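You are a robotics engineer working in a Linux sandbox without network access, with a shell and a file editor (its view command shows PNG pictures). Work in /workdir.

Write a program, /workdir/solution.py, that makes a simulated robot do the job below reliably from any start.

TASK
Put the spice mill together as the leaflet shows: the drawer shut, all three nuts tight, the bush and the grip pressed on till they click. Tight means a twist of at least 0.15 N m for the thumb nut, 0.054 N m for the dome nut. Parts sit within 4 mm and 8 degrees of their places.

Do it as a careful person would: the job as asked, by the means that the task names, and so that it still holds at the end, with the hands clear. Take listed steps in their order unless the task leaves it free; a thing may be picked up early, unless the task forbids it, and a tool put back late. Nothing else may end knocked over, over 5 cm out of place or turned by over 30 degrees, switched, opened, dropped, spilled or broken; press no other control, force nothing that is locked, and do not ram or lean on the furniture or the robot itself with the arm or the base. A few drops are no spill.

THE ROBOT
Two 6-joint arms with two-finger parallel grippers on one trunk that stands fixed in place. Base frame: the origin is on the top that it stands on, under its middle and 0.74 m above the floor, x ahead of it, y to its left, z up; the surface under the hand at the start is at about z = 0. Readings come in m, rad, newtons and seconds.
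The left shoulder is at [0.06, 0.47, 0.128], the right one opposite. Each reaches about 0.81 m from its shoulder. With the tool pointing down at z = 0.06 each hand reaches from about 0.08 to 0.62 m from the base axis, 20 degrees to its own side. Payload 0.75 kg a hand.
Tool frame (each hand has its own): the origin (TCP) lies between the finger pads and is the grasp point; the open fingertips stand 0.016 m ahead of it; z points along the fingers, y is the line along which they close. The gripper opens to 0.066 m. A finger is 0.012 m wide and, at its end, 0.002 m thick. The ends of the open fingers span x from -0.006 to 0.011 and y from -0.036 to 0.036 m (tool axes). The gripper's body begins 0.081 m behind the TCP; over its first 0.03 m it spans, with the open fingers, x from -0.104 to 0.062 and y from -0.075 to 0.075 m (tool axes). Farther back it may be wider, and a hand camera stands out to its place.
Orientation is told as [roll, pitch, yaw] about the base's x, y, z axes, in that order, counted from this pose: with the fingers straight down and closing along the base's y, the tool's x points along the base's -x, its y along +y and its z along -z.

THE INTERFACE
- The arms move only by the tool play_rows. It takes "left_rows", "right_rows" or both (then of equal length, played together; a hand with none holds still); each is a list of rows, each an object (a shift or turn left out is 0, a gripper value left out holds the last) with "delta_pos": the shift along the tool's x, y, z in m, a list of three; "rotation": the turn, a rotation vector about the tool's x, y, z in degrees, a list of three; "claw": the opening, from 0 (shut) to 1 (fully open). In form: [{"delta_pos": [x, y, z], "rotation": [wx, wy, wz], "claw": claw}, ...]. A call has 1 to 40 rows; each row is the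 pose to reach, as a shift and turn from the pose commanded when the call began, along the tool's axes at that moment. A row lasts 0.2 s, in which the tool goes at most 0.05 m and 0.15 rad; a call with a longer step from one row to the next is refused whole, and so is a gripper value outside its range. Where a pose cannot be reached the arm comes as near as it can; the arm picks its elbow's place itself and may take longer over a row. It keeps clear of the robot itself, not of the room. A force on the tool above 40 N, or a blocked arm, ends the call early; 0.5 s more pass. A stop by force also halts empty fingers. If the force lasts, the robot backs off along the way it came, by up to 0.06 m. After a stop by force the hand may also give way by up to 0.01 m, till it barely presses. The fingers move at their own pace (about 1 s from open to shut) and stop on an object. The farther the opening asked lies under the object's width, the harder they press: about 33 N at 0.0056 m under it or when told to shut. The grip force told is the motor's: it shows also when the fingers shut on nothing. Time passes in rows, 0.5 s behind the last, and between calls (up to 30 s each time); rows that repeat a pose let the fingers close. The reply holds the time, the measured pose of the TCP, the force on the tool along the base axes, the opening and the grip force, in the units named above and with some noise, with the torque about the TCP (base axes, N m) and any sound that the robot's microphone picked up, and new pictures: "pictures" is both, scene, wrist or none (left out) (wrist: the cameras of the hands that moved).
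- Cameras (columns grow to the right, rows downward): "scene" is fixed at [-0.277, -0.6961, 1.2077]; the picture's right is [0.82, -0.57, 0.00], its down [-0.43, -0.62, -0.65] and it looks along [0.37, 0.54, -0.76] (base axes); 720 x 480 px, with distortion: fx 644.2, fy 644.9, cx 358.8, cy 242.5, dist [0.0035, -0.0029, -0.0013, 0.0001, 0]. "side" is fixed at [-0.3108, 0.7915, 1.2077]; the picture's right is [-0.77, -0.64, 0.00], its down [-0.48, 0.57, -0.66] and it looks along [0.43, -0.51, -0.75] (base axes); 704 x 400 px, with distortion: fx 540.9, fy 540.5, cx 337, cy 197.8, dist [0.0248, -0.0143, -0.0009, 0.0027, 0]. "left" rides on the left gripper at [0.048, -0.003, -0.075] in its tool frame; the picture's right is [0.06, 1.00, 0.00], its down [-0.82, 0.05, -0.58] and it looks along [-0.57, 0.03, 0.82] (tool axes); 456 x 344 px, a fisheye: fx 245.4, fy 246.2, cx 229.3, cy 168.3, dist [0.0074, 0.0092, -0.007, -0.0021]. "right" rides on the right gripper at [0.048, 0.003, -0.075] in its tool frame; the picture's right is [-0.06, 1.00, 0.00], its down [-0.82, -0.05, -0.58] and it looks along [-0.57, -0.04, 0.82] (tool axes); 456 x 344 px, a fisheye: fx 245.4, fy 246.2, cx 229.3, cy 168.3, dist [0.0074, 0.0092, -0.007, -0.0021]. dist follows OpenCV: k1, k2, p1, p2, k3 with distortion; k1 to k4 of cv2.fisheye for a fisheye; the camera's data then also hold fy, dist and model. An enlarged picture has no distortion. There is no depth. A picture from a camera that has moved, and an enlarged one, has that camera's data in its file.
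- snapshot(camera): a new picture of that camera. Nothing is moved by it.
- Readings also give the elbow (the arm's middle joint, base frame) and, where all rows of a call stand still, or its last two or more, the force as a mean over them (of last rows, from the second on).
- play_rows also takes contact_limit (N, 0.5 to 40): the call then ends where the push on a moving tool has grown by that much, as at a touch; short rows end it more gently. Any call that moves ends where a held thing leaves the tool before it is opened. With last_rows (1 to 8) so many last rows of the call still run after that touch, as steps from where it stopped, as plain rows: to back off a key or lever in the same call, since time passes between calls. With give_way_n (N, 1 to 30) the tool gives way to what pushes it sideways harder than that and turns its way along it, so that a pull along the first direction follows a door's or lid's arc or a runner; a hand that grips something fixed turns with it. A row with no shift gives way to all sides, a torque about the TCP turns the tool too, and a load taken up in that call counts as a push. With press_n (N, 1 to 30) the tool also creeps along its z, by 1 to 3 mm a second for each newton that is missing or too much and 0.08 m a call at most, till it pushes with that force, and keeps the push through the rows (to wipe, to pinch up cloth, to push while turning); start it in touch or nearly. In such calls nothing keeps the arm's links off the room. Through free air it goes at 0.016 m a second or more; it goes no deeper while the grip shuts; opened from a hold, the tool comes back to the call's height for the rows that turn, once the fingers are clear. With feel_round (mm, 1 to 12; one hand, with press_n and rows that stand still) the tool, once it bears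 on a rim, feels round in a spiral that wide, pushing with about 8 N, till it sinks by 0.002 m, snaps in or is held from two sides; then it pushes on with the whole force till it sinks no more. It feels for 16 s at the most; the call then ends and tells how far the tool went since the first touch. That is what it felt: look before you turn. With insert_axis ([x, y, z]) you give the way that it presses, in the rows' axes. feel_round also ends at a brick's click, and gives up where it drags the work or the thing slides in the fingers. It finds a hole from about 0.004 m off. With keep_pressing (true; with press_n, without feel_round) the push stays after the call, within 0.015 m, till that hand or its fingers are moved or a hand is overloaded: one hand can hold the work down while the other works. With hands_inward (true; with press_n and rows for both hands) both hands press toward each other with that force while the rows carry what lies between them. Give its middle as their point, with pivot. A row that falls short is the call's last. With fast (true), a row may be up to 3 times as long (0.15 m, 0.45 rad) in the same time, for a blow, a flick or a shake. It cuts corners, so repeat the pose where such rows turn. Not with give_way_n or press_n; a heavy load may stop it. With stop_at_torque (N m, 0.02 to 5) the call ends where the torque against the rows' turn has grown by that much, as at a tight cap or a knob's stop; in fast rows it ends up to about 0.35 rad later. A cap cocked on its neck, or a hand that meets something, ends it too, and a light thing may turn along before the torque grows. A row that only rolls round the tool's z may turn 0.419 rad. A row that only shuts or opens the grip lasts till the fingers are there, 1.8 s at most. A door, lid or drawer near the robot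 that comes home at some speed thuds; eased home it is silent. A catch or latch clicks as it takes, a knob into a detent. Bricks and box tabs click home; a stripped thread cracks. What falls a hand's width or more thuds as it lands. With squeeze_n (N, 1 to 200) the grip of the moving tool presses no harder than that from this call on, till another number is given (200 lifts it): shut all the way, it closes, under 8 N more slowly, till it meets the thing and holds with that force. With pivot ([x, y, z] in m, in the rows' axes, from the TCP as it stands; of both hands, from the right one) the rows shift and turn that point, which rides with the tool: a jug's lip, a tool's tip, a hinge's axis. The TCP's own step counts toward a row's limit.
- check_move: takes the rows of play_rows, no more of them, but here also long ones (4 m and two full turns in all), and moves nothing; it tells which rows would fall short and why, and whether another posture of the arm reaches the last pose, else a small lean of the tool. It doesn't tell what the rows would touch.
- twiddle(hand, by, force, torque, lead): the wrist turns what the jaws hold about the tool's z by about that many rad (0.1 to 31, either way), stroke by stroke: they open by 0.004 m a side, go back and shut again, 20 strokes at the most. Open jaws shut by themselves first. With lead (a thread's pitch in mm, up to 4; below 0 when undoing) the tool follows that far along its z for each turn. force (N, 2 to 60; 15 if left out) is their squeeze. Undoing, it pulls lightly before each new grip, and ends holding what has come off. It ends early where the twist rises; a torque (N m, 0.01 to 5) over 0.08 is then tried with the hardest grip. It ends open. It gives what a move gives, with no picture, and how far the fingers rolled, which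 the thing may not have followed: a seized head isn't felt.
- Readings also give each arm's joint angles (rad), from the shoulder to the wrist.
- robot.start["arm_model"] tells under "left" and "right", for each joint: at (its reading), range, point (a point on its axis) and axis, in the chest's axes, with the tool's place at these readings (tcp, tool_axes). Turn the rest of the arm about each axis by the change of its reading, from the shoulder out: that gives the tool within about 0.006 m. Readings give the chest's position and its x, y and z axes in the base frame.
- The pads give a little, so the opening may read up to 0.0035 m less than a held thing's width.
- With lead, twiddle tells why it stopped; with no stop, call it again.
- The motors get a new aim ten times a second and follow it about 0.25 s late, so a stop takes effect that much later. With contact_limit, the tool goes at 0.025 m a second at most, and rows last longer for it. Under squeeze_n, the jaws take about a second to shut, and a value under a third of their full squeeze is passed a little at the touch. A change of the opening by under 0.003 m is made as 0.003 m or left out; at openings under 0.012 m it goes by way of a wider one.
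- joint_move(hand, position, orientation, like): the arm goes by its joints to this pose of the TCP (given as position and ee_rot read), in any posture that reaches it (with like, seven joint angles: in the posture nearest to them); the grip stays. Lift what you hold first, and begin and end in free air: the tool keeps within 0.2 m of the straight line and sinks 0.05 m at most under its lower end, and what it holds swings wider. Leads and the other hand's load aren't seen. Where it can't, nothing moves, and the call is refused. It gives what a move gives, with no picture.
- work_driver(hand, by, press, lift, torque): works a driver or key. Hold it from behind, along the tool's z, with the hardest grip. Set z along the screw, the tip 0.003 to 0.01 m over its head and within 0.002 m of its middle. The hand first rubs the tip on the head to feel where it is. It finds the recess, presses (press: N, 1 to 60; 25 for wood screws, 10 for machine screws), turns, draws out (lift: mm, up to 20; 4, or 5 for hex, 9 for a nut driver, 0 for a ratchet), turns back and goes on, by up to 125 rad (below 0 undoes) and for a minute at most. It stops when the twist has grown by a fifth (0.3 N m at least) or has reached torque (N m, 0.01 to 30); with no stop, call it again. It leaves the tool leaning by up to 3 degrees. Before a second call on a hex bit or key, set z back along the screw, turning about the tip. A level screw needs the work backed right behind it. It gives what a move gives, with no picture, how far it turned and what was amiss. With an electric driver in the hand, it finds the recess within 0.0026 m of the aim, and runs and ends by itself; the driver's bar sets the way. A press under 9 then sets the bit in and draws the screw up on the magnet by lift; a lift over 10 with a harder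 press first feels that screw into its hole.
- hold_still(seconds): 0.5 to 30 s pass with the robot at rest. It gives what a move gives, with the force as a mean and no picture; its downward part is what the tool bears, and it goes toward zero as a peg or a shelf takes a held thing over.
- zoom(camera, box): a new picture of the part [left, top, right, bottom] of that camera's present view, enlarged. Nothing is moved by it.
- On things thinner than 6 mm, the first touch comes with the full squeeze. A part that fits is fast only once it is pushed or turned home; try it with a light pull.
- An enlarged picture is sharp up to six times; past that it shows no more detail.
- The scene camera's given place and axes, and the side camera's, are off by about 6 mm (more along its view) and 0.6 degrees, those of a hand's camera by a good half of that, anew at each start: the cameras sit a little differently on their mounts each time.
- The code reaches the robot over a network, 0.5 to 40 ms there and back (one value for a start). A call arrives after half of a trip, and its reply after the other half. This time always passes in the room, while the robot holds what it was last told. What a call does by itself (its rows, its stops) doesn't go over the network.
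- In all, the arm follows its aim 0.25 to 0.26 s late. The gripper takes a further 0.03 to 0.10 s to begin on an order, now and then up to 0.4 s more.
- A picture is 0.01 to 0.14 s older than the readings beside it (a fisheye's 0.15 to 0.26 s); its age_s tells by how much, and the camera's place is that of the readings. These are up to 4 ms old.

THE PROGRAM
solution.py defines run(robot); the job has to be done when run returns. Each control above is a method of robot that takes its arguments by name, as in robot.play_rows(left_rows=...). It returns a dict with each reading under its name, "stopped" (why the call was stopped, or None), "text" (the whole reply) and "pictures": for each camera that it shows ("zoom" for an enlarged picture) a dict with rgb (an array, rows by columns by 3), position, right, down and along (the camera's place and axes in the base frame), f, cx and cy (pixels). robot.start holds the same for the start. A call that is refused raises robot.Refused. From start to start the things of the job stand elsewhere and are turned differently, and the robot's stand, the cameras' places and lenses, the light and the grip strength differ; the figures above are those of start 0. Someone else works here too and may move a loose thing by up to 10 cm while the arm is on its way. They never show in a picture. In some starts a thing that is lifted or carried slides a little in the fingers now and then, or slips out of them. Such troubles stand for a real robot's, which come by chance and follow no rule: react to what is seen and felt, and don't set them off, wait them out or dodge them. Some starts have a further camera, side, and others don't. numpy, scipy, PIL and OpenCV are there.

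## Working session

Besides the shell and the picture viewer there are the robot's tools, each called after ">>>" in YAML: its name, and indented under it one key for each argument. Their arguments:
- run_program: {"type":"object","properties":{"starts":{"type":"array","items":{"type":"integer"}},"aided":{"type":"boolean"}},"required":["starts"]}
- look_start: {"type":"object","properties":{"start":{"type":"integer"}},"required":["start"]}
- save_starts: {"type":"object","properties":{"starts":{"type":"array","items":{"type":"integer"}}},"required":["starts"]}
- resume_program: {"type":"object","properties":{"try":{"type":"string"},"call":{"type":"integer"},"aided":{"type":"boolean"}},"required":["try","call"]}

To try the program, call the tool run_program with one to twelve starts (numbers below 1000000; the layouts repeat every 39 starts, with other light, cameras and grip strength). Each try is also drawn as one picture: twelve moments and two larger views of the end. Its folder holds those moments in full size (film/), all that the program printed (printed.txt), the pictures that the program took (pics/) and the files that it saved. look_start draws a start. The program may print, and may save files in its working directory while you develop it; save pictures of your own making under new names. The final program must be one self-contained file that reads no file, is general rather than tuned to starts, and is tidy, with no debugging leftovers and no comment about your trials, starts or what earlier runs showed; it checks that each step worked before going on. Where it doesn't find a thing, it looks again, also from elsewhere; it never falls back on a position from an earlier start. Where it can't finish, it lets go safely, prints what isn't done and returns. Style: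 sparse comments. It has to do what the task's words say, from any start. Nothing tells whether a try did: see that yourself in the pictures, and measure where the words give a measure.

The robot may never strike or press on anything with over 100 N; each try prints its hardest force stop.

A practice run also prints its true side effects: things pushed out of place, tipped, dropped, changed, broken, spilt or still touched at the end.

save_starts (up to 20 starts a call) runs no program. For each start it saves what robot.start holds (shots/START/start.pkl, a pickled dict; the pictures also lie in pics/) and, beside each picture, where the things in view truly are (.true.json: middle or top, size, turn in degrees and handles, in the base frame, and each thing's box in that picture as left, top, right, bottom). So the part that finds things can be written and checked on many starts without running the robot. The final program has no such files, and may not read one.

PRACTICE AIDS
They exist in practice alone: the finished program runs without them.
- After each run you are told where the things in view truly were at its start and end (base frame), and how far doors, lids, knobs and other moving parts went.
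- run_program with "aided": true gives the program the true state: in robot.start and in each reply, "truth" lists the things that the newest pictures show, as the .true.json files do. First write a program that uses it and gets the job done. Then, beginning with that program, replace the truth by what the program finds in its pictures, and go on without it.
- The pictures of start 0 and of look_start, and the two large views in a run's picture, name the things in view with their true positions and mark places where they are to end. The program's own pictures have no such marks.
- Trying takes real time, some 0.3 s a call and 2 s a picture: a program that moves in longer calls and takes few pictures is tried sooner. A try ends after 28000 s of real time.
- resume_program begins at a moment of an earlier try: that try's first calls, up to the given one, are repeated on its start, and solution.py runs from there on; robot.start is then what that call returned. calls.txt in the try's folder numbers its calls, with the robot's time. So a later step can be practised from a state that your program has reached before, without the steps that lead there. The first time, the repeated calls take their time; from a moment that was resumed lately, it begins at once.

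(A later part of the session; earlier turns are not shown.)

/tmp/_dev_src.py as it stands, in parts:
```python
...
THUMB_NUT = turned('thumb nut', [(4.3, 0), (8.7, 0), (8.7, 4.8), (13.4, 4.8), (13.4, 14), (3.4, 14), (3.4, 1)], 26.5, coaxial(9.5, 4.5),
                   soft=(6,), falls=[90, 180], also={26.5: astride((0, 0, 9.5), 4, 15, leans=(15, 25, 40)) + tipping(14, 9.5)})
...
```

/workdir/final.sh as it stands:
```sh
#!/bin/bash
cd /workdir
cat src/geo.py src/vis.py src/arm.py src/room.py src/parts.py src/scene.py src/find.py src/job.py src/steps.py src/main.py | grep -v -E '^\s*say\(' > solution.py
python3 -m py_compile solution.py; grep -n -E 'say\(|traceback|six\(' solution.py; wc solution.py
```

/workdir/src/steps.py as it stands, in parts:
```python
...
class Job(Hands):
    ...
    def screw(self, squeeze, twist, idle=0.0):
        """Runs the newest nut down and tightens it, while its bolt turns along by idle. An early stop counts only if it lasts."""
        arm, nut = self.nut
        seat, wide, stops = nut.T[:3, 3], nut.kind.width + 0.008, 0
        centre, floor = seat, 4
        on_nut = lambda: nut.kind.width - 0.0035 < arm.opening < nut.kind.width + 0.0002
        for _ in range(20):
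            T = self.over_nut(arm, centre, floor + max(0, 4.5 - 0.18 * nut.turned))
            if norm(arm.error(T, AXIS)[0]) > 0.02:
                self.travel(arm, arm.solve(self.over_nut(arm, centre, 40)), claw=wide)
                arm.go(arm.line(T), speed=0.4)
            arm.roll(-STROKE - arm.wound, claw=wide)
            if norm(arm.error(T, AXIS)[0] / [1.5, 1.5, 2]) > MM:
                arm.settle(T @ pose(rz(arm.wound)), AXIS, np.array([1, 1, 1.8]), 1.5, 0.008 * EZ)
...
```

```bash
cd /workdir && cp -r src old/src_ctx11 && python3 - <<'E'
p='src/steps.py'; s=open(p).read()
a="        centre, floor = seat, 4\n"
b="        centre, floor = seat, 5.5 if nut.kind is THUMB_NUT else 4\n"
assert s.count(a)==1
open(p,'w').write(s.replace(a,b))
E
./final.sh; cat src/find.py
```

```text
  2400  15768 119023 solution.py


# ---------------------------------------------------------------- finding things

SHEET = 51, 93
GRID = np.indices(SHEET).reshape(2, -1).T - [2, 46]
CELLS = np.c_[GRID * 0.015, np.full(len(GRID), 0.008)]
HANDY = (GRID % 2 == 0).all(1) & (np.abs(CELLS[:, 0] - 0.27) < 0.19) & (np.abs(CELLS[:, 1]) < 0.46)
FAR = 0.62
LEAFLET = Block((-3, 120), (-212, 212), (0, 300), T=pose(ry(26 * DEG)))
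# Colours as brightness, redness and yellowness, in logarithms, against those of the table.
TINT = np.array([[1 / 3, 1 / 3, 1 / 3], [1, -1, 0], [0.5, 0.5, -1]], np.float32)
SHADE = np.array([1, -0.15, -0.2])
TINTS = {DRAWER: (-0.45, 0.16, 0.23), SPINDLE: (-0.2, -0.05, -0.2), RING: (-0.84, 0.05, -0.03), HOPPER: (-0.46, 0.2, 0.83),
         BRIDGE: (-0.49, -0.47, -0.2), THUMB_NUT: (-0.47, 0.14, 0.81), BUSH: (0.29, -0.13, -0.32), SPACER: (-1.09, -0.03, -0.22),
         COLLAR: (-0.14, -0.08, -0.22), CRANK: (-0.49, -0.47, -0.2), DOME_NUT: (-0.14, -0.02, -0.1), GRIP: (-0.41, 0.36, 0.43),
         WOOD: (0.02, 0.03, 0.09)}


def edge_energy(view):
    mix = np.array([[0.45, 0.45, 0.45], [1.8, -1.8, 0], [0.9, 0.9, -1.8]], np.float32)
    im = cv2.GaussianBlur(view.log @ mix.T, (0, 0), 0.7)
    return np.sqrt(sum((cv2.Sobel(im, -1, *d, scale=0.125)**2).sum(2) for d in ((1, 0), (0, 1))))


def eroded(mask, size):
    return cv2.erode(mask.astype(np.uint8), np.ones((size, size))) > 0


def unhidden(eye, P, ok, blocks, margin):
    ok = ok.copy()
    for block in blocks:
        ok[ok] = ~block.hides(eye, P[ok], margin)
    return ok


def woody(tint):
    """The colours against the table's, and how far each is from the table's, lit or shaded."""
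    likely = (np.abs(tint[:, 1] - 0.19) < 0.17) & (np.abs(tint[:, 2] - 0.43) < 0.25) & (tint[:, 0] > 4.3)
    tint = tint - (np.median(tint[likely], 0) if likely.any() else 0)
    return tint, np.linalg.norm((tint - np.clip(tint[:, :1], -0.8, 0.2) * SHADE) / [0.35, 0.1, 0.13], axis=1)


Match = collections.namedtuple('Match', 'score T shown edges')


class Study:
    """Finds out what an enlarged picture shows on the table; the others are the bodies already known in it."""

    def __init__(self, view, camera, others):
        self.view, self.camera, self.others = view, camera, others
        self.shape = view.h // 3, view.w // 3
        px = np.indices(self.shape)[::-1].reshape(2, -1).T * 3 + 1.0
        self.rays = view.rays(px)
        self.depth = first_hit(others, 0 * self.rays, self.rays)
        self.tint, self.off_wood = woody(view.sample(view.log, px) @ TINT.T)

    def image(self, values):
        return values.reshape(self.shape).astype(np.float32)

    def like(self, kind):
        off = np.linalg.norm((self.tint - TINTS[kind]) / [0.35, 0.1, 0.13], axis=1)
        return (off < 2.5) & ((off < self.off_wood + 0.3) | (kind is WOOD))

    def judge(self, kind, T):
        """Fits a pose that rests on the table, and rates it."""
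        if kind is DOME_NUT and not kind.stands(T):
            return self.mirrored(kind, T, apply(T, kind.middle), 0.008)
        guess = self.view, kind.shape, inv(self.camera) @ T, self.others
        F, _, edges = fit(*guess, (10, 10, 0.5), (0.2, 0.2, 10), T[:3, :3])
        if abs(T[2, 2]) < 0.97:
            propped, _, better = fit(*guess, (10, 10, 2), (5, 5, 10), T[:3, :3])
            F, edges = (propped, better) if better > 1.2 * edges else (F, edges)
        return self.rate(kind, F, edges)

    def rate(self, kind, F, edges):
        """How well edges and colour agree with a pose in the camera's frame, and how much of the part shows."""
        depth = first_hit([(kind.shape, F)], 0 * self.rays, self.rays)
        inside = depth < self.depth
        pixel = 3 * norm(F[:3, 3]) / self.view.f[0]
        away = cv2.distanceTransform(self.image(np.isinf(depth)).astype(np.uint8), cv2.DIST_L2, 3).ravel() * pixel
        around = (away > 0.002) & (away < 0.007) & np.isinf(self.depth)
        if inside.sum() < 20 or around.sum() < 20:
            return Match(0.0, self.camera @ F, 0.0, 0.0)
        colour = norm((np.median(self.tint[inside], 0) - TINTS[kind]) / [0.2, 0.06, 0.1])
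        filled, apart = self.like(kind)[inside].mean(), (self.off_wood[around] < 1.3).mean()
        X = apply(F, kind.points)
        far = np.linalg.norm(X, axis=1)
        shown = self.view.inside(self.view.pixels(X)) & (first_hit(self.others, 0 * X, X / far[:, None]) > far)
        if kind is WOOD:
            hole = np.linalg.norm(np.cross(self.rays, apply(F, (0, 0, 0.022))), axis=1) < 0.003
            edges *= (edges > 0.2) * np.clip(-3 * self.tint[hole, 0].sum() / max(hole.sum(), 1), 0, 1)
        T = self.camera @ F
        return Match(kind.odds(T) * edges * min(1, filled + 0.3) * apart**2 / (1 + (colour / 5)**4), T, shown.mean(), edges)

    def propose(self, kind, rest, middle, reach):
        """The likeliest poses of a part that rests so within reach of the middle."""
        view, C, eye = self.view, inv(self.camera), self.camera[:3, 3]
        pixel, height = norm(eye - middle) / view.f[0], apply(rest, kind.middle)[2]
        like = self.like(kind) & np.isinf(self.depth)
        if like.sum() * (3 * pixel)**2 < 0.003 * kind.radius:
            return []
        n = 2 * round(0.0007 / pixel) + 3
        gate = np.clip(3 * cv2.blur(self.image(like), (n, n)), 0, 1)

        def slide(p, yaw, reach, cell):
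            T, score = coarse(view, kind.shape, C @ kind.on_table(rest, p, yaw), (), reach / pixel, max(2, round(cell / pixel)), gate)
            ray = apply(self.camera @ T, kind.middle) - eye
            return score, eye + ray * (height - eye[2]) / ray[2], yaw

        def polish(p, yaw):
            return max((slide(p, yaw + d * step, 0.008, 0.0012) for d in (-0.5, -0.25, 0, 0.25, 0.5)), key=first)

        step, cell = 0.008 / kind.radius, min(0.003, 0.1 * kind.radius)
        if kind.stands(rest):
            return [kind.on_table(rest, slide(slide(middle, 0, reach, cell)[1], 0, 0.004, 0.001)[1], 0)]
        span = 2 * math.pi / {WOOD: 4, BRIDGE: 2}.get(kind, 1)
        tries = sorted((slide(middle, yaw, reach, cell) for yaw in np.arange(0, span, step)), key=first)[-3:]
        _, p, yaw = max((polish(p, yaw) for _, p, yaw in tries), key=first)
        return [kind.on_table(rest, p, yaw), kind.on_table(rest, *polish(p, yaw + span / 2)[1:])]

    def mirrored(self, kind, rest, middle, reach):
        """Fits a polished, fluted part: it differs from the table only where it mirrors what is above, in stripes along its axis."""
        eye, height, rays = self.camera[:3, 3], apply(rest, kind.middle)[2], self.rays @ self.camera[:3, :3].T
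        under = eye + rays * ((height - eye[2]) / rays[:, 2])[:, None]
        near = self.image(np.linalg.norm(under - middle, axis=1) < reach)
        size = 2 * round((kind.radius + 0.003) * self.view.f[0] / norm(middle - eye) / 3) + 1
        window = cv2.getStructuringElement(cv2.MORPH_ELLIPSE, (size, size)).astype(np.float32)
        total = lambda image, kernel: cv2.filter2D(image, -1, kernel, borderType=cv2.BORDER_CONSTANT)
        seen = self.image(np.clip(self.off_wood - 1, 0, 1) * np.isinf(self.depth))
        slope = np.stack(np.gradient(self.image(self.tint[:, 0]))[::-1], 2) * eroded(seen > 0.5, 3)[..., None]

        def slide(p, yaw):
            T = kind.on_table(rest, p, yaw)
            depth = first_hit([(kind.shape, T)], 0 * rays + eye, rays)
            P = eye + rays * np.minimum(depth, 1)[:, None]
            n = np.cross(*np.gradient(P.reshape(*self.shape, 3), axis=(0, 1))).reshape(-1, 3)
            sky = (rays[:, 2] * (n * n).sum(1) > 2 * (rays * n).sum(1) * n[:, 2]) & (depth < 1)
            a, b = (self.view.pixels(apply(inv(self.camera) @ T, [kind.middle, kind.middle + MM * EZ])) - 1) / 3
            flank = np.abs(apply(inv(T), P)[:, 2] - 0.006) < 0.0045
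            patch, flutes = (cv2.getRectSubPix(self.image(m), (size, size), tuple(a)) for m in (sky, sky & flank))
            overlap = 2 * total(seen, patch * window) / (total(seen, window) + patch.sum() + 1) * near
            lengthwise, any_way = (total(self.image(e), flutes).ravel()[overlap.argmax()]
                                   for e in ((slope @ unit(b - a))**2, (slope**2).sum(2)))
            stripes = (any_way - lengthwise) / (any_way + 0.001 * flutes.sum() + 0.01)
            return overlap.max() * max(stripes, 0)**0.5, under[overlap.argmax()], yaw

        score, p, yaw = 0, middle, 0
        for yaws in (range(0, 360, 20), range(-16, 17, 4)):
            score, p, yaw = max([slide(p, yaw + a * DEG) for a in yaws], key=first)
        return self.rate(kind, inv(self.camera) @ kind.on_table(rest, p, yaw), 0.52 * score**2)

    def match(self, kind, middle, reach, strayed):
        """How such a part fits the picture best; one that has strayed may have fallen over."""
        matches = [Match(0.0, None, 0.0, 0.0)]
        for rest in kind.rests if strayed else kind.rests[:1]:
            if kind is DOME_NUT and not kind.stands(rest):
                matches.append(self.mirrored(kind, rest, middle, reach))
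            else:
                matches += [self.judge(kind, T) for T in self.propose(kind, rest, middle, reach)]
        return max(matches, key=first)

    def best(self, middle, reach, least, strayed):
        """The part that the picture shows best, if it shows one well."""
        match, kind = max(((self.match(kind, middle, reach, kind in strayed), kind) for kind in KINDS),
                          key=lambda found: found[0].score * found[1].radius**0.25)
        return Part(kind, match.T) if match.score > least and match.shown > 0.7 else None


class Finder(Scene):
    """Keeps a map of the table's cells: which were seen clean, and how often one showed something unknown."""

    def in_sight(self, arm, camera, P):
        """Which points a camera on the open hand would show."""
        local = apply(inv(camera), P)
        ok = arm.wide.inside(arm.wide.pixels(local), 4)
        rays = local[ok] / np.linalg.norm(local[ok], axis=1)[:, None]
        ok[ok] = np.isinf(first_hit([(fingers(OPEN), inv(arm.mount))], 0 * rays, rays))
        return unhidden(camera[:3, 3], P, ok, self.fixed + [b for p in self.parts if p.fitted for b in p.blocks()], 0.004)

    def find_leaflet(self):
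        """The leaflet stands behind the mill; its white margin tells where."""
        poses = np.mgrid[0.15:0.31:0.005, -0.18:0.18:0.01, -0.3:0.3:0.02].reshape(3, -1)
        rim = [(y, 0, 0, 1) for y in np.linspace(-200, 200, 17)] + [(s * 210, z, -s, 0) for s in (1, -1) for z in range(15, 130, 20)]
        rim = np.array(rim) * MM
        px, py, yaw = poses[:, :, None]
        score = 0
        for arm in self.arms:
            for _ in itertools.islice(self.outlooks(arm, (0.22, 0, 0), ((0, 45, 0.5), (0, 50, 0.55), (0, 55, 0.6))), 1):
                view = arm.snapshot()
                white = view.log[..., 2] - view.log[..., 0] + 0.3 * view.log[..., 1]
                white = np.clip(white - np.median(white[:100, 100:-100]), 0, 0.4)
                for side in (1, -1):
                    y, s = (rim[:, :2] + 4 * side * rim[:, 2:]).T
                    x, z = s * math.sin(27 * DEG), s * math.cos(27 * DEG)
                    P = np.stack(np.broadcast_arrays(px + x * np.cos(yaw) - y * np.sin(yaw), py + x * np.sin(yaw) + y * np.cos(yaw), z), 2)
                    pixels = view.pixels(apply(inv(arm.camera), P.reshape(-1, 3)))
                    score = score + side * view.sample(white, pixels.reshape(len(P), -1, 2)).mean(1)
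            self.park(arm)
        x, y, yaw = poses[:, np.argmax(score)]
        if np.max(score) > 0.06:
            self.fixed[-1] = LEAFLET.placed(pose(rz(yaw), (x, y, 0)))

    def missing(self):
        return [k for k in KINDS if sum(p.kind is k for p in self.parts) < (2 if k is THUMB_NUT else 1)]

    def lacking(self):
        return any(kind is not WOOD for kind in self.missing())

    def loose(self, kind):
        return [p for p in self.parts if p.kind is kind and not p.fitted]

    def study(self, arm, points, margin, skip=None):
        return Study(arm.zoom(points, margin), arm.camera, self.bodies(arm, np.mean(points, 0), skip))

    def identify(self, arm, P, least):
        middle = (P.min(0) + P.max(0)) / 2
        part = self.study(arm, P, 0.03).best(middle, np.linalg.norm(P - middle, axis=1).max() + 0.015, least, self.strayed)
        if part:
            wanted = part.kind in self.missing()
            stale = [p for p in self.loose(part.kind) if norm(p.middle - part.middle) < (0.012 if wanted else 0.13)]
            if len(stale) == 1:
                self.parts.remove(stale[0])
            elif not wanted:
                return None
        return part

    def table_top(self, arm, view):
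        """The point of the table behind each pixel, whether it is in view, and whether the top reaches that far."""
        eye, shape = arm.camera[:3, 3], (view.h, view.w)
        rays = view.rays(np.indices(shape)[::-1].reshape(2, -1).T) @ arm.camera[:3, :3].T
        P = eye + rays * ((0.008 - eye[2]) / np.minimum(rays[:, 2], -0.1))[:, None]
        shown = rays[:, 2] < -0.57
        shown[shown] = self.in_sight(arm, arm.camera, P[shown])
        shown = unhidden(eye, P, shown, arm_blocks(self.other(arm)) + arm_blocks(arm)[:1], 0.005)
        shown = eroded(shown.reshape(shape), 9).ravel()
        wood = shown.copy()
        wood[shown] = woody(view.log.reshape(-1, 3)[shown] @ TINT.T)[1] < 1
        wood = eroded(wood.reshape(shape), 5)
        labels = cv2.connectedComponents(wood.astype(np.uint8))[1].ravel()
        core = np.all(np.abs(apply(inv(self.origin), P)[:, :2] - [0.33, 0]) < [0.28, 0.55], 1) & wood.ravel()
        top = P[np.isin(labels, labels[core]), :2][::5]
        if len(top) < 100:
            return P, shown, np.zeros(len(P), bool)
        sides = ConvexHull(top).equations
        return P, shown, (P[:, :2] @ sides[:, :2].T + sides[:, 2]).max(1) < -0.008

    def look(self, arm, least):
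        """Takes a wide picture and a close one of each unknown thing in it."""
        view = arm.snapshot()
        eye, shape = arm.camera[:3, 3], (view.h, view.w)
        P, shown, top = self.table_top(arm, view)
        free = unhidden(eye, P, shown & top, [b for p in self.parts if not p.fitted for b in p.blocks()], 0.008)
        energy, tried = edge_energy(view), apply(inv(self.origin), P)[:, 0] > FAR
        for _ in range(12):
            heat = cv2.GaussianBlur(energy * free.reshape(shape), (0, 0), 2.5)
            warm = heat.ravel() * ~tried
            if warm.max() < 0.045 or not self.missing():
                break
            labels = cv2.connectedComponents((heat > 0.036).astype(np.uint8))[1].ravel()
            blob = (labels == labels[warm.argmax()]) & (np.linalg.norm(P - P[warm.argmax()], axis=1) < 0.16)
            part = self.identify(arm, P[blob], least)
            if part:
                self.parts.append(part)
                free = unhidden(eye, P, free, part.blocks(), 0.008)
            else:
                tried |= blob
        px = view.pixels(apply(inv(arm.camera), self.cells))
        at_cells = lambda mask: (view.sample(eroded(mask.reshape(shape), 7).astype(np.uint8), px) > 0) & view.inside(px, 8)
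        clean = at_cells(shown & top & (heat.ravel() < 0.045))
        self.clean |= clean
        self.odd += at_cells(shown) & ~clean

    def search(self, where, least=0.15, enough=math.inf):
        """Looks at these cells from one place after another, while a part is missing or enough new cells can be seen."""
        self.clean[where], self.odd[where] = False, 0
        posts = [(arm, post(arm, heading, reach, 0.28, lean)) for arm in self.arms for heading in range(-60, 121, 15)
                 for reach in (0.16, 0.26, 0.36, 0.46) for lean in (0, 20)]
        posts = [(arm, q) for arm, q in posts if q is not None and self.free(arm, q)]
        shown = []
        for arm, q in posts:
            camera = arm.at(q) @ arm.mount
            near = np.linalg.norm(self.cells - camera[:3, 3], axis=1) < 1.45 * camera[2, 3]
            near[near] = self.in_sight(arm, camera, self.cells[near])
            shown.append(eroded(near.reshape(SHEET), 3).ravel() & where)
        worth, last = np.where(CELLS[:, 0] > FAR, 0.5, 1.0), None
        while posts and (self.missing() or enough < math.inf):
            gains = np.array(shown) @ (worth * ~self.clean * (self.odd < 3)) * [1 if arm is last else 0.6 for arm, _ in posts]
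            best = gains.argmax()
            if gains[best] < (3 if self.lacking() else min(enough, 50)):
                break
            last, q = posts.pop(best)
            worth[shown.pop(best)] *= 0.4
            self.park(self.other(last))
            self.travel(last, q, claw=OPEN)
            self.look(last, least)

    def review(self):
        """Names the loose things anew from close by, as a missing part may have been taken for one of them."""
        for part in [p for p in self.parts if not p.fitted and not p.aloft]:
            arm = min(self.arms, key=lambda arm: norm(apply(arm.base, SHOULDER[arm.side]) - part.middle))
            if self.lacking() and part in self.parts:
                self.park(self.other(arm))
                for _ in self.outlooks(arm, part.middle, ((0, 25, 0.24), (25, 25, 0.26), (-25, 25, 0.26), (0, 40, 0.3))):
                    self.parts.remove(part)
                    self.look(arm, 0.15)
                    break

    def find(self):
        """Finds what is missing, first round where it was lost and then everywhere."""
        if self.lost_near is not None:
            for least in (0.15, 0.1):
                if self.lacking():
                    self.search(np.linalg.norm((self.cells - self.lost_near)[:, :2], axis=1) < 0.17, least)
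        self.lost_near = None
        for least in (0.15, 0.1):
            self.review()
            if self.lacking():
                self.search(np.ones(len(CELLS), bool), least)

    def survey(self):
        self.cells = apply(self.origin, CELLS)
        self.clean, self.odd = np.zeros(len(CELLS), bool), np.zeros(len(CELLS), int)
        self.find_leaflet()
        self.search(np.ones(len(CELLS), bool), enough=60)
        self.find()
        beside = np.abs(apply(inv(self.fixed[-1].T), self.cells)[:, 1]) > 0.24
        unknown = (~self.clean & beside & (CELLS[:, 0] > FAR - 0.02)).reshape(SHEET)
        for band in np.array_split(np.arange(SHEET[1]), 19):
            rows = np.flatnonzero(unknown[:, band].any(1))
            if len(rows):
                corners = CELLS.reshape(*SHEET, 3)[rows[0], band] / MM
                self.fixed.insert(0, Block((corners[0, 0], 900), (corners[0, 1] - 8, corners[-1, 1] + 8), (0, 190), T=self.origin))

    def sight(self, arm, part):
        """Measures a loose part's place anew; tells whether it is there."""
        study = self.study(arm, apply(part.T, part.kind.points), 0.02, part)
        kind, eye = part.kind, arm.camera[:3, 3]
        if part.aloft:
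            T, _, score = fit(study.view, kind.shape, inv(arm.camera) @ part.T, study.others, (3, 3, 3), (6, 6, 1), np.eye(3), 8)
            say('  sight aloft', score, six(offset(part.T, arm.camera @ T)))
            part.T = arm.camera @ T
            return score > 0.12
        near = coarse(study.view, kind.shape, inv(arm.camera) @ part.T, study.others, 0.008 * study.view.f[0] / norm(part.middle - eye))[0]
        ray = apply(arm.camera @ near, kind.middle) - eye
        here = study.judge(kind, shift(*eye + ray * (part.middle - eye)[2] / ray[2] - part.middle) @ part.T)
        if here.edges > 0.13 and norm(apply(here.T, kind.middle) - part.middle) < 0.005:
            here = here._replace(score=max(here.score, 0.1))
        other = study.match(kind, part.middle, 0.03, kind in self.strayed)
        match = other if other.score > 1.15 * here.score else here
        say('  sight', kind.name, match.score, match.edges, (apply(match.T, kind.middle) - part.middle) * 1000, tilt(match.T))
        if match.score > 0.095:
            part.T = match.T
        return match.score > 0.095
```

```bash
cd /workdir && cat src/scene.py src/room.py; head -30 src/geo.py
```

```text
# ---------------------------------------------------------------- seeing

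HEART = np.array([0, 0, 0.07])
BACK = Block((0, 200), (-350, 350), (0, 300), T=shift(0.14) @ pose(ry(26 * DEG)))


def post(arm, heading, reach, height, lean=0.0):
    """A posture by the hand's bearing from its own shoulder, counted toward the other arm (degrees)."""
    a = heading * DEG * SIGN[arm.side]
    place = [*(SHOULDER[arm.side][:2] + reach * np.array([math.cos(a), math.sin(a)])), height]
    return ik(arm.side, pose(attitude(a, lean * DEG), place))


def fit(view, shape, T, others, mm, deg, R, reach=0):
    """Fits a pose known to within mm and deg along the axes in which R is its attitude."""
    start = T
    if reach:
        start = pose(T[:3, :3], coarse(view, shape, T, others, reach * MM * view.f[0] / norm(T[:3, 3]))[0][:3, 3])
    return refine(view, shape, start, (T, info(np.array(mm), np.array(deg), R)), others, (10, 6, 4, 3))


def flats(view, T):
    """For each degree of turn, how clearly the upper edges of the spindle's square show round the pose T."""
    eye, scores = unit(inv(T)[:2, 3]), np.zeros(90)
    out, along = np.meshgrid(np.arange(2.6, 4.7, 0.1), np.arange(-3, 3.1, 0.25), indexing='ij')
    P = np.c_[out.ravel(), along.ravel(), np.zeros(out.size)] * MM
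    for a in range(360):
        R = rz(a * DEG)
        profile = view.sample(view.log, view.pixels(apply(T, P @ R.T))).reshape(*out.shape, 3).mean(1)
        scores[a % 90] += (np.diff(profile, axis=0)**2).sum() * np.clip((R[:2, 0] @ eye - 0.2) / 0.3, 0, 1)
    return scores / scores.mean()


def seek_frame(view, T0, others):
    """The mill's frame in a picture, from a guess that may be some centimetres and degrees off."""
    shape, up = FRAME + PLINTH, T0[:3, 2]
    for reach in (140, 50):
        tries = [coarse(view, shape, pose(rz(a), (0, 0, dz)) @ T0, others, reach)
                 for dz in (-0.025, 0, 0.025) for a in np.arange(-2, 3) * 0.06]
        T = max(tries, key=lambda t: t[1])[0]
        seen, guessed = apply(T, HEART), apply(T0, HEART)
        T0 = shift(*seen * (guessed @ up) / (seen @ up) - guessed) @ T0
    for size, scale in ((1, 3), (1, 3), (0.5, 2), (0.5, 2)):
        C = shift(*apply(T, HEART))
        moves = [np.zeros(6)] + [s * size * d for d in np.diag([0, 0, 0.015, 0.07, 0.07, 0.035])[2:] for s in (1, -1)]
        T = max((coarse(view, shape, moved(C, d) @ inv(C) @ T, others, 16, scale) for d in moves), key=lambda t: t[1])[0]
    return refine(view, FRAME, T, (T0, info(30, 6)), others, (8, 6, 4, 3, 2))


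class Scene:
    """What is known of the room. Once the mill is found, its frame is the room's."""

    def __init__(self, robot):
        self.arms = [Arm(robot, side) for side in ('left', 'right')]
        self.origin = np.eye(4)
        self.parts, self.fixed = [], []
        self.shunned, self.strayed, self.square = [], set(), np.zeros(90)
        self.lost_near = self.tried = self.nut = None
        self.failures = 0

    def other(self, arm):
        return self.arms[arm is self.arms[0]]

    def obstacles(self, skip=()):
        return self.fixed + [b for p in self.parts if p not in skip for b in p.blocks()]

    def blocks(self, arm):
        return self.obstacles([arm.held]) + arm_blocks(self.other(arm))

    def bodies(self, arm, point, skip=None):
        """All that can hide something near the point from the arm's camera."""
        C = inv(arm.camera)
        near = [p for p in self.parts if p is not skip and norm((apply(self.place(p), p.kind.middle) - point)[:2]) < 0.2]
        return [arm.hand(), (FRAME + PLINTH, C)] + [(p.kind.shape, C @ self.place(p)) for p in near]

    def place(self, part):
        return next((arm.T @ inv(arm.grasp) for arm in self.arms if arm.held is part), part.T)

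    def heard(self, sound):
        return sum(arm.sounds[sound] for arm in self.arms)

    def travel(self, arm, q, claw=None):
        """Takes the arm round all that is known; the fingers close before it sets off and open once it is there."""
        if q is None:
            raise Trouble('a pose is out of reach')
        if claw is not None and claw < arm.opening - 0.003:
            arm.claw(claw)
        hand = hand_balls(arm.opening)
        if arm.held:
            hand = np.vstack([hand, as_balls(apply(inv(arm.grasp), arm.held.kind.points))])
        blocks = self.blocks(arm) + [TABLE]
        for _ in range(3):
            for margin, speed in ((0.02, 1.0), (0.012, 0.5), (0.005, 0.3)):
                path = route(arm, q, blocks, hand, margin)
                if path:
                    break
            else:
                raise Trouble('no free way for the %s arm' % arm.side)
            if arm.go(path, speed=speed, rest=2):
                if claw is not None and claw > arm.opening + 0.001:
                    arm.claw(claw)
                return
        raise Trouble('the %s arm was stopped: %s' % (arm.side, arm.stopped))

    def free(self, arm, q):
        return leeway(arm, q, hand_balls(OPEN), self.obstacles() + [TABLE], 0.04) > 0.03

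    def park(self, arm):
        q = post(arm, 0, 0.2, 0.27)
        if np.abs(arm.q - q).max() > 0.1:
            self.travel(arm, q)

    def outlooks(self, arm, target, views):
        """Takes the camera to those views of the target, as swing, slant and distance, that it can reach."""
        for swing, slant, distance, *roll in views:
            q = arm.solve(arm.gaze(target, arm.heading(target) + swing * DEG, slant * DEG, distance, sum(roll) * DEG))
            if q is not None and self.free(arm, q):
                self.travel(arm, q, claw=OPEN)
                yield

    def dark_patch(self, arm):
        """Where on the table the arm's picture shows the most dark wood."""
        x, y = np.meshgrid(np.arange(0.1, 0.6, 0.01), np.arange(-0.45, 0.45, 0.01))
        P = np.c_[x.ravel(), y.ravel(), np.full(x.size, 0.06)]
        px = arm.wide.pixels(apply(inv(arm.camera), P))
        colour = arm.wide.sample(arm.wide.log, px)
        colour -= np.median(arm.wide.log[:100, 100:-100], (0, 1))
        dark = (colour[:, 1] < -0.35) & (colour[:, 0] - colour[:, 1] > 0.08) & arm.wide.inside(px)
        mass = cv2.GaussianBlur(dark.reshape(x.shape).astype(np.float32), (0, 0), 4)
        return mass.max(), P[mass.argmax()] * [1, 1, 0]

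    def find_mill(self):
        for heading in (60, 35, 80):
            found = []
            for arm in self.arms:
                self.travel(arm, post(arm, heading, 0.22, 0.28, 18))
                arm.see_fingers(arm.snapshot())
                mass, spot = self.dark_patch(arm)
                found.append((mass / norm(spot - SHOULDER[arm.side]), spot, arm))
            for _, spot, arm in sorted(found, key=lambda f: -f[0]):
                q = arm.solve(arm.gaze(spot + HEART, arm.heading(spot), 45 * DEG, 0.33))
                if q is None:
                    continue
                self.travel(arm, q)
                T, _, score = seek_frame(arm.zoom([spot + HEART], 0.15), inv(arm.camera) @ shift(*spot), [arm.hand()])
                if score > 0.22:
                    W = arm.camera @ T
                    return pose(rz(bearing(W[:3, 0])), W[:3, 3] * [1, 1, 0])
        raise Trouble('the mill was not found')

    def calibrate(self, arm):
        """Looks at the mill from several sides to learn the arm's true geometry."""
        shots = []
        for _ in self.outlooks(arm, HEART, ((0, 45, 0.32), (-25, 45, 0.3, 17), (25, 45, 0.3, -17), (0, 65, 0.33), (0, 28, 0.28),
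                                            (-12, 35, 0.26, -30), (12, 58, 0.26, 30), (0, 55, 0.38), (-15, 60, 0.38))):
            if len(arm.mounts) < 4:
                arm.see_fingers(arm.snapshot())
            view = arm.zoom([HEART], 0.135)
            T, H, score = seek_frame(view, inv(arm.camera), [arm.hand()])
            if score > 0.22:
                shots.append((arm.read, view))
                arm.sights.append((arm.read, T, root(H, 0.25, 0.1)))
                arm.calibrate(self.origin)
            if len(shots) == 6:
                break
        if len(shots) < 3:
            raise Trouble('the %s camera does not see the mill well enough' % arm.side)
        arm.sights = []
        for read, view in shots:
            T = inv(arm.at(read + arm.zero) @ arm.mount)
            T, H, _ = refine(view, FRAME, T, (T, info(20, 4)), [arm.hand()], (6, 4, 3, 2))
            arm.sights.append((read, T, root(H, 0.25, 0.1)))
        arm.calibrate(self.origin)

    def anchor(self, origin):
        self.origin = origin
        self.fixed = [b.placed(origin) for b in FIXTURES] + FRAME_BLOCKS + [BACK]

    def settle_in(self):
        self.origin, self.fixed = np.eye(4), list(FIXTURES)
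        for arm in self.arms:
            arm.base, arm.zero, arm.sights = np.eye(4), np.zeros(6), []
            arm.hold()
        self.anchor(inv(self.find_mill()))
        for arm in self.arms:
            arm.base = self.origin
        for arm in self.arms:
            self.park(self.other(arm))
            self.calibrate(arm)
        left, right = (apply(arm.base, SHOULDER[arm.side]) for arm in self.arms)
        self.anchor(pose(rz(bearing(left - right) - math.pi / 2), (left + right) * [0.5, 0.5, 0]) @ shift(-SHOULDER['left'][0]))
        self.park(self.arms[1])

    def sight_frame(self, arm, point):
        """The correction that the mill's frame, seen round this point, asks for."""
        view = arm.zoom([point], 0.09)
        hand, _, *parts = self.bodies(arm, point)
        T, _, score = fit(view, FRAME, inv(arm.camera), [hand, *parts], (0.7, 0.7, 0.3), (0.1, 0.1, 0.3), np.eye(3))
        return arm.camera @ T if score > 0.27 else np.eye(4)

    def sight_spindle(self, arm, spindle, play):
        """Finds how the spindle leans, its tip being within play (mm) of where it was; gives the picture and the fit's score."""
        view = arm.zoom(apply(spindle.T, [(0, 0, 0.1), (0, 0, LENGTH)]), (play + 10) * MM)
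        C, others = inv(arm.camera), self.bodies(arm, HEART, spindle)
        grid = np.arange(-(play // 4), play // 4 + 1) * 4
        leans = [moved(spindle.T, np.r_[0, 0, 0, x, y, 0] * MM / LENGTH) for x in grid for y in grid if math.hypot(x, y) <= play]
        leans.sort(key=lambda T: -coarse(view, SPINDLE.shape, C @ T, others, 6)[1])
        prior = C @ spindle.T, info(np.array([0.5, 0.5, 0.3]), np.array([play / 3, play / 3, 1]))
        fits = [refine(view, SPINDLE.shape, C @ T, prior, others, (10, 6, 4, 3)) for T in (spindle.T, *leans[:3])]
        T, _, score = max(fits, key=lambda f: f[2] / (1 + tilt(arm.camera @ f[0]) / 15))
        if score > 0.12:
            spindle.T = arm.camera @ T
        return view, score


# ---------------------------------------------------------------- clearance

def finger_points():
    rows = []
    for z in (16, 10, 3, -5, -14, -23, -32, -42, -54, -67, -80):
        t = min(1.2, (16 - z) / 56)
        half, inner, outer = 5.5 + 15 * t, 0.6 + 4 * t, min(2 + 20 * t, 23)
        rows += [(2.3 * max(0, 1 - t) + x, y, z) for x in np.linspace(-half, half, 3 if t < 0.5 else 5) for y in (inner, outer)]
    return np.array(rows + [(x, y, z) for x, z in CARRIER[:6] for y in (5.5, 11, 16.5, 22)]) * MM


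FINGER = finger_points()
PALM = np.array([(x, y, -96, 16) for x in (-9, 9) for y in range(-60, 61, 20)]
                + [(50, 0, -84, 15), (32, 0, -96, 10), (-86, 0, -116, 35), (-45, 0, -130, 20)]
                + [(0, 0, z, 40) for z in (-135, -170, -200)]) * MM


def hand_balls(opening):
    """The hand as rows of x, y, z and radius in the tool's frame."""
    F = as_balls(FINGER + [0, opening / 2, 0])
    return np.vstack([F, F * [1, -1, 1, 1], PALM])


class Block:
    """An obstacle: a box, or a cylinder along its z where no y is given (mm)."""

    def __init__(self, x, y, z, at=(0, 0), T=np.eye(4)):
        self.round = y is None
        x, y = ((-x, x), (-x, x)) if self.round else (x, y)
        spans = np.array([x, y, z], float) * MM
        self.half = (spans[:, 1] - spans[:, 0]) / 2
        self.T = T @ pose(None, spans.mean(1) + np.r_[at, 0] * MM)

    def placed(self, T):
        other = Block.__new__(Block)
        other.round, other.half, other.T = self.round, self.half, T @ self.T
        return other

    def distance(self, P):
        L = np.abs((P - self.T[:3, 3]) @ self.T[:3, :3])
        d = np.c_[np.hypot(L[:, 0], L[:, 1]), L[:, 2]] - self.half[1:] if self.round else L - self.half
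        return np.linalg.norm(np.maximum(d, 0), axis=1) + np.minimum(d.max(1), 0)

    def hides(self, eye, P, margin):
        """Which of the points lie behind the block, seen from the eye."""
        near, far = 0, 1
        for R in (self.T[:3, :3] @ rz(a * DEG) for a in ((0, 30, 60) if self.round else (0,))):
            t = (np.multiply.outer([[-1], [1]], self.half + margin) - (eye - self.T[:3, 3]) @ R) / ((P - eye) @ R + 1e-12)
            near, far = np.maximum(near, t.min(0).max(1)), np.minimum(far, t.max(0).min(1))
        return near < far

    def points(self):
        x, y, z = (np.linspace(-h, h, math.ceil(h / 0.008) + 1) for h in self.half)
        a = np.arange(12) * math.pi / 6
        flat = np.c_[np.cos(a), np.sin(a)] * x[-1] if self.round else itertools.product(x, y)
        return apply(self.T, [(*p, h) for p in flat for h in z])


def as_balls(P):
    return np.c_[P, np.zeros(len(P))]


def clearance(balls, blocks, enough=0.04):
    """The least gap between balls and blocks, as far as it is under enough."""
    P, r = balls[:, :3], balls[:, 3]
    apart = np.linalg.norm(P - np.array([b.T[:3, 3] for b in blocks])[:, None], axis=2) - r
    apart -= np.linalg.norm([b.half for b in blocks], axis=1)[:, None]
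    least = enough
    for i in np.flatnonzero(apart.min(1) < enough):
        near = apart[i] < least
        if near.any():
            least = min(least, (blocks[i].distance(P[near]) - r[near]).min())
    return least


def bar(a, b, radius):
    axis = unit(b - a)
    turn = rz(bearing(axis)) @ ry(math.acos(np.clip(axis[2], -1, 1)))
    return Block(radius, None, (-radius / 2, norm(b - a) / MM + radius / 2), T=pose(turn, a))


def arm_balls(arm, q, hand):
    T, elbow, wrist, _ = links(arm.side, q)
    T, (elbow, wrist) = arm.base @ T, apply(arm.base, [elbow, wrist])
    t = np.linspace(0, 1, 7)[:, None]
    return np.vstack([np.c_[apply(T, hand[:, :3]), hand[:, 3]], np.c_[elbow + (wrist - elbow) * t, np.full(7, 0.045)]])


def arm_blocks(arm):
    _, elbow, wrist, _ = links(arm.side, arm.q)
    shoulder, elbow, wrist = apply(arm.base, [SHOULDER[arm.side], elbow, wrist])
    reach = arm.opening * 500 + 24
    hand = [Block((-28, 28), (-reach, reach), (-81, -30)), Block((-16, 18), (12 - reach, reach - 12), (-30, 16)),
            Block((-117, 66), (-31, 31), (-148, -68)), Block((-26, 26), (-76, 76), (-112, -80)), Block(42, None, (-240, -110))]
    return [bar(shoulder, elbow, 70), bar(elbow, wrist, 48)] + [b.placed(arm.T) for b in hand]


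TABLE = Block((-2000, 2000), (-2000, 2000), (-500, 0))
FIXTURES = [Block(50, None, (0, 54)), Block((-36, 36), (-36, 36), (0, 68)), Block(36, None, (0, 700), T=pose(ry(-20 * DEG))),
            *(Block(r, None, z, 1000 * p[:2]) for p in SHOULDER.values() for r, z in ((108, (0, 22)), (62, (0, 170))))]
# The robot stops its hands short of its own body.
KEEP_OFF = [Block(50, None, (0, 700), T=pose(ry(-20 * DEG))),
            *(Block(*size, 1000 * p[:2]) for p in SHOULDER.values() for size in ((120, None, (0, 95)), ((-200, 0), (-68, 68), (0, 98))))]


def leeway(arm, q, hand, blocks, enough):
    """The least gap round the arm; the robot's own limits go by its readings."""
    as_read = np.c_[apply(fk(arm.side, q - arm.zero), hand[:, :3]), hand[:, 3]]
    return clearance(arm_balls(arm, q, hand), blocks, clearance(as_read, KEEP_OFF, enough))


def route(arm, goal, blocks, hand, margin):
    """Postures that take the arm to the goal, clear of the blocks, if any are found."""
    start = arm.q
    gap = lambda q: leeway(arm, q, hand, blocks, margin)
    ends = [(arm.at(q)[:3, 3], gap(q) - 0.002) for q in (start, goal)]
    length = lambda a, b: np.abs(a - b) @ [0.5, 0.5, 0.4, 0.15, 0.2, 0.1]

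    def free(a, b):
        for t in np.linspace(0, 1, math.ceil(length(a, b) / 0.02) + 2)[1:-1]:
            q = a + (b - a) * t
            p = arm.at(q)[:3, 3]
            if gap(q) < min(margin, *(least + 10 * margin * norm(p - end) for end, least in ends)):
                return False
        return True

    if free(start, goal):
        return [goal]
    chance = np.random.default_rng(0)
    raised = [arm.solve(shift(z=h) @ arm.at(q)) for q in (start, goal) for h in (0.03, 0.07, 0.13)]
    mixed = [start + (goal - start) * chance.random() + chance.normal(0, [0.2, 0.35, 0.3, 0.15, 0.3, 0.15]) for _ in range(150)]
    vias = [q for q in raised + mixed if q is not None and np.all(q > LOW) and np.all(q < HIGH) and gap(q) >= margin]
    vias.sort(key=lambda q: length(start, q) + length(q, goal))
    outs, ins = [], []
    for via in vias:
        out, back = free(start, via), free(via, goal)
        if out and back:
            return [via, goal]
        pairs = [(via, b) for b in ins[:8]] if out else [(a, via) for a in outs[:8]] if back else []
        for a, b in pairs:
            if free(a, b):
                return [a, b, goal]
        (outs if out else ins if back else []).append(via)
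    return None
"""Assembles the spice mill with two arms, guided by the hand cameras."""
import collections
import contextlib
import itertools
import math

import cv2
import numpy as np
from scipy.spatial import ConvexHull
from scipy.spatial.transform import Rotation

MM = 0.001
DEG = math.pi / 180
EX, EZ = np.eye(3)[[0, 2]]
DOWN = np.diag([-1.0, 1.0, -1.0])


class Trouble(Exception):
    """A step went wrong and may be tried again."""


class Unfinished(Exception):
    """The job cannot go on."""


# ---------------------------------------------------------------- geometry

def first(row):
    return row[0]
```

```bash
cd /workdir && ./final.sh && cp solution.py old/solution_final_a.py && grep -n -E "truth|open\(|pickle|import " solution.py; md5sum solution.py
```

```text
  2400  15768 119023 solution.py
2:import collections
3:import contextlib
4:import itertools
5:import math
7:import cv2
8:import numpy as np
9:from scipy.spatial import ConvexHull
10:from scipy.spatial.transform import Rotation
2da40163377aea0afa4c0273951d0cf4  solution.py
```

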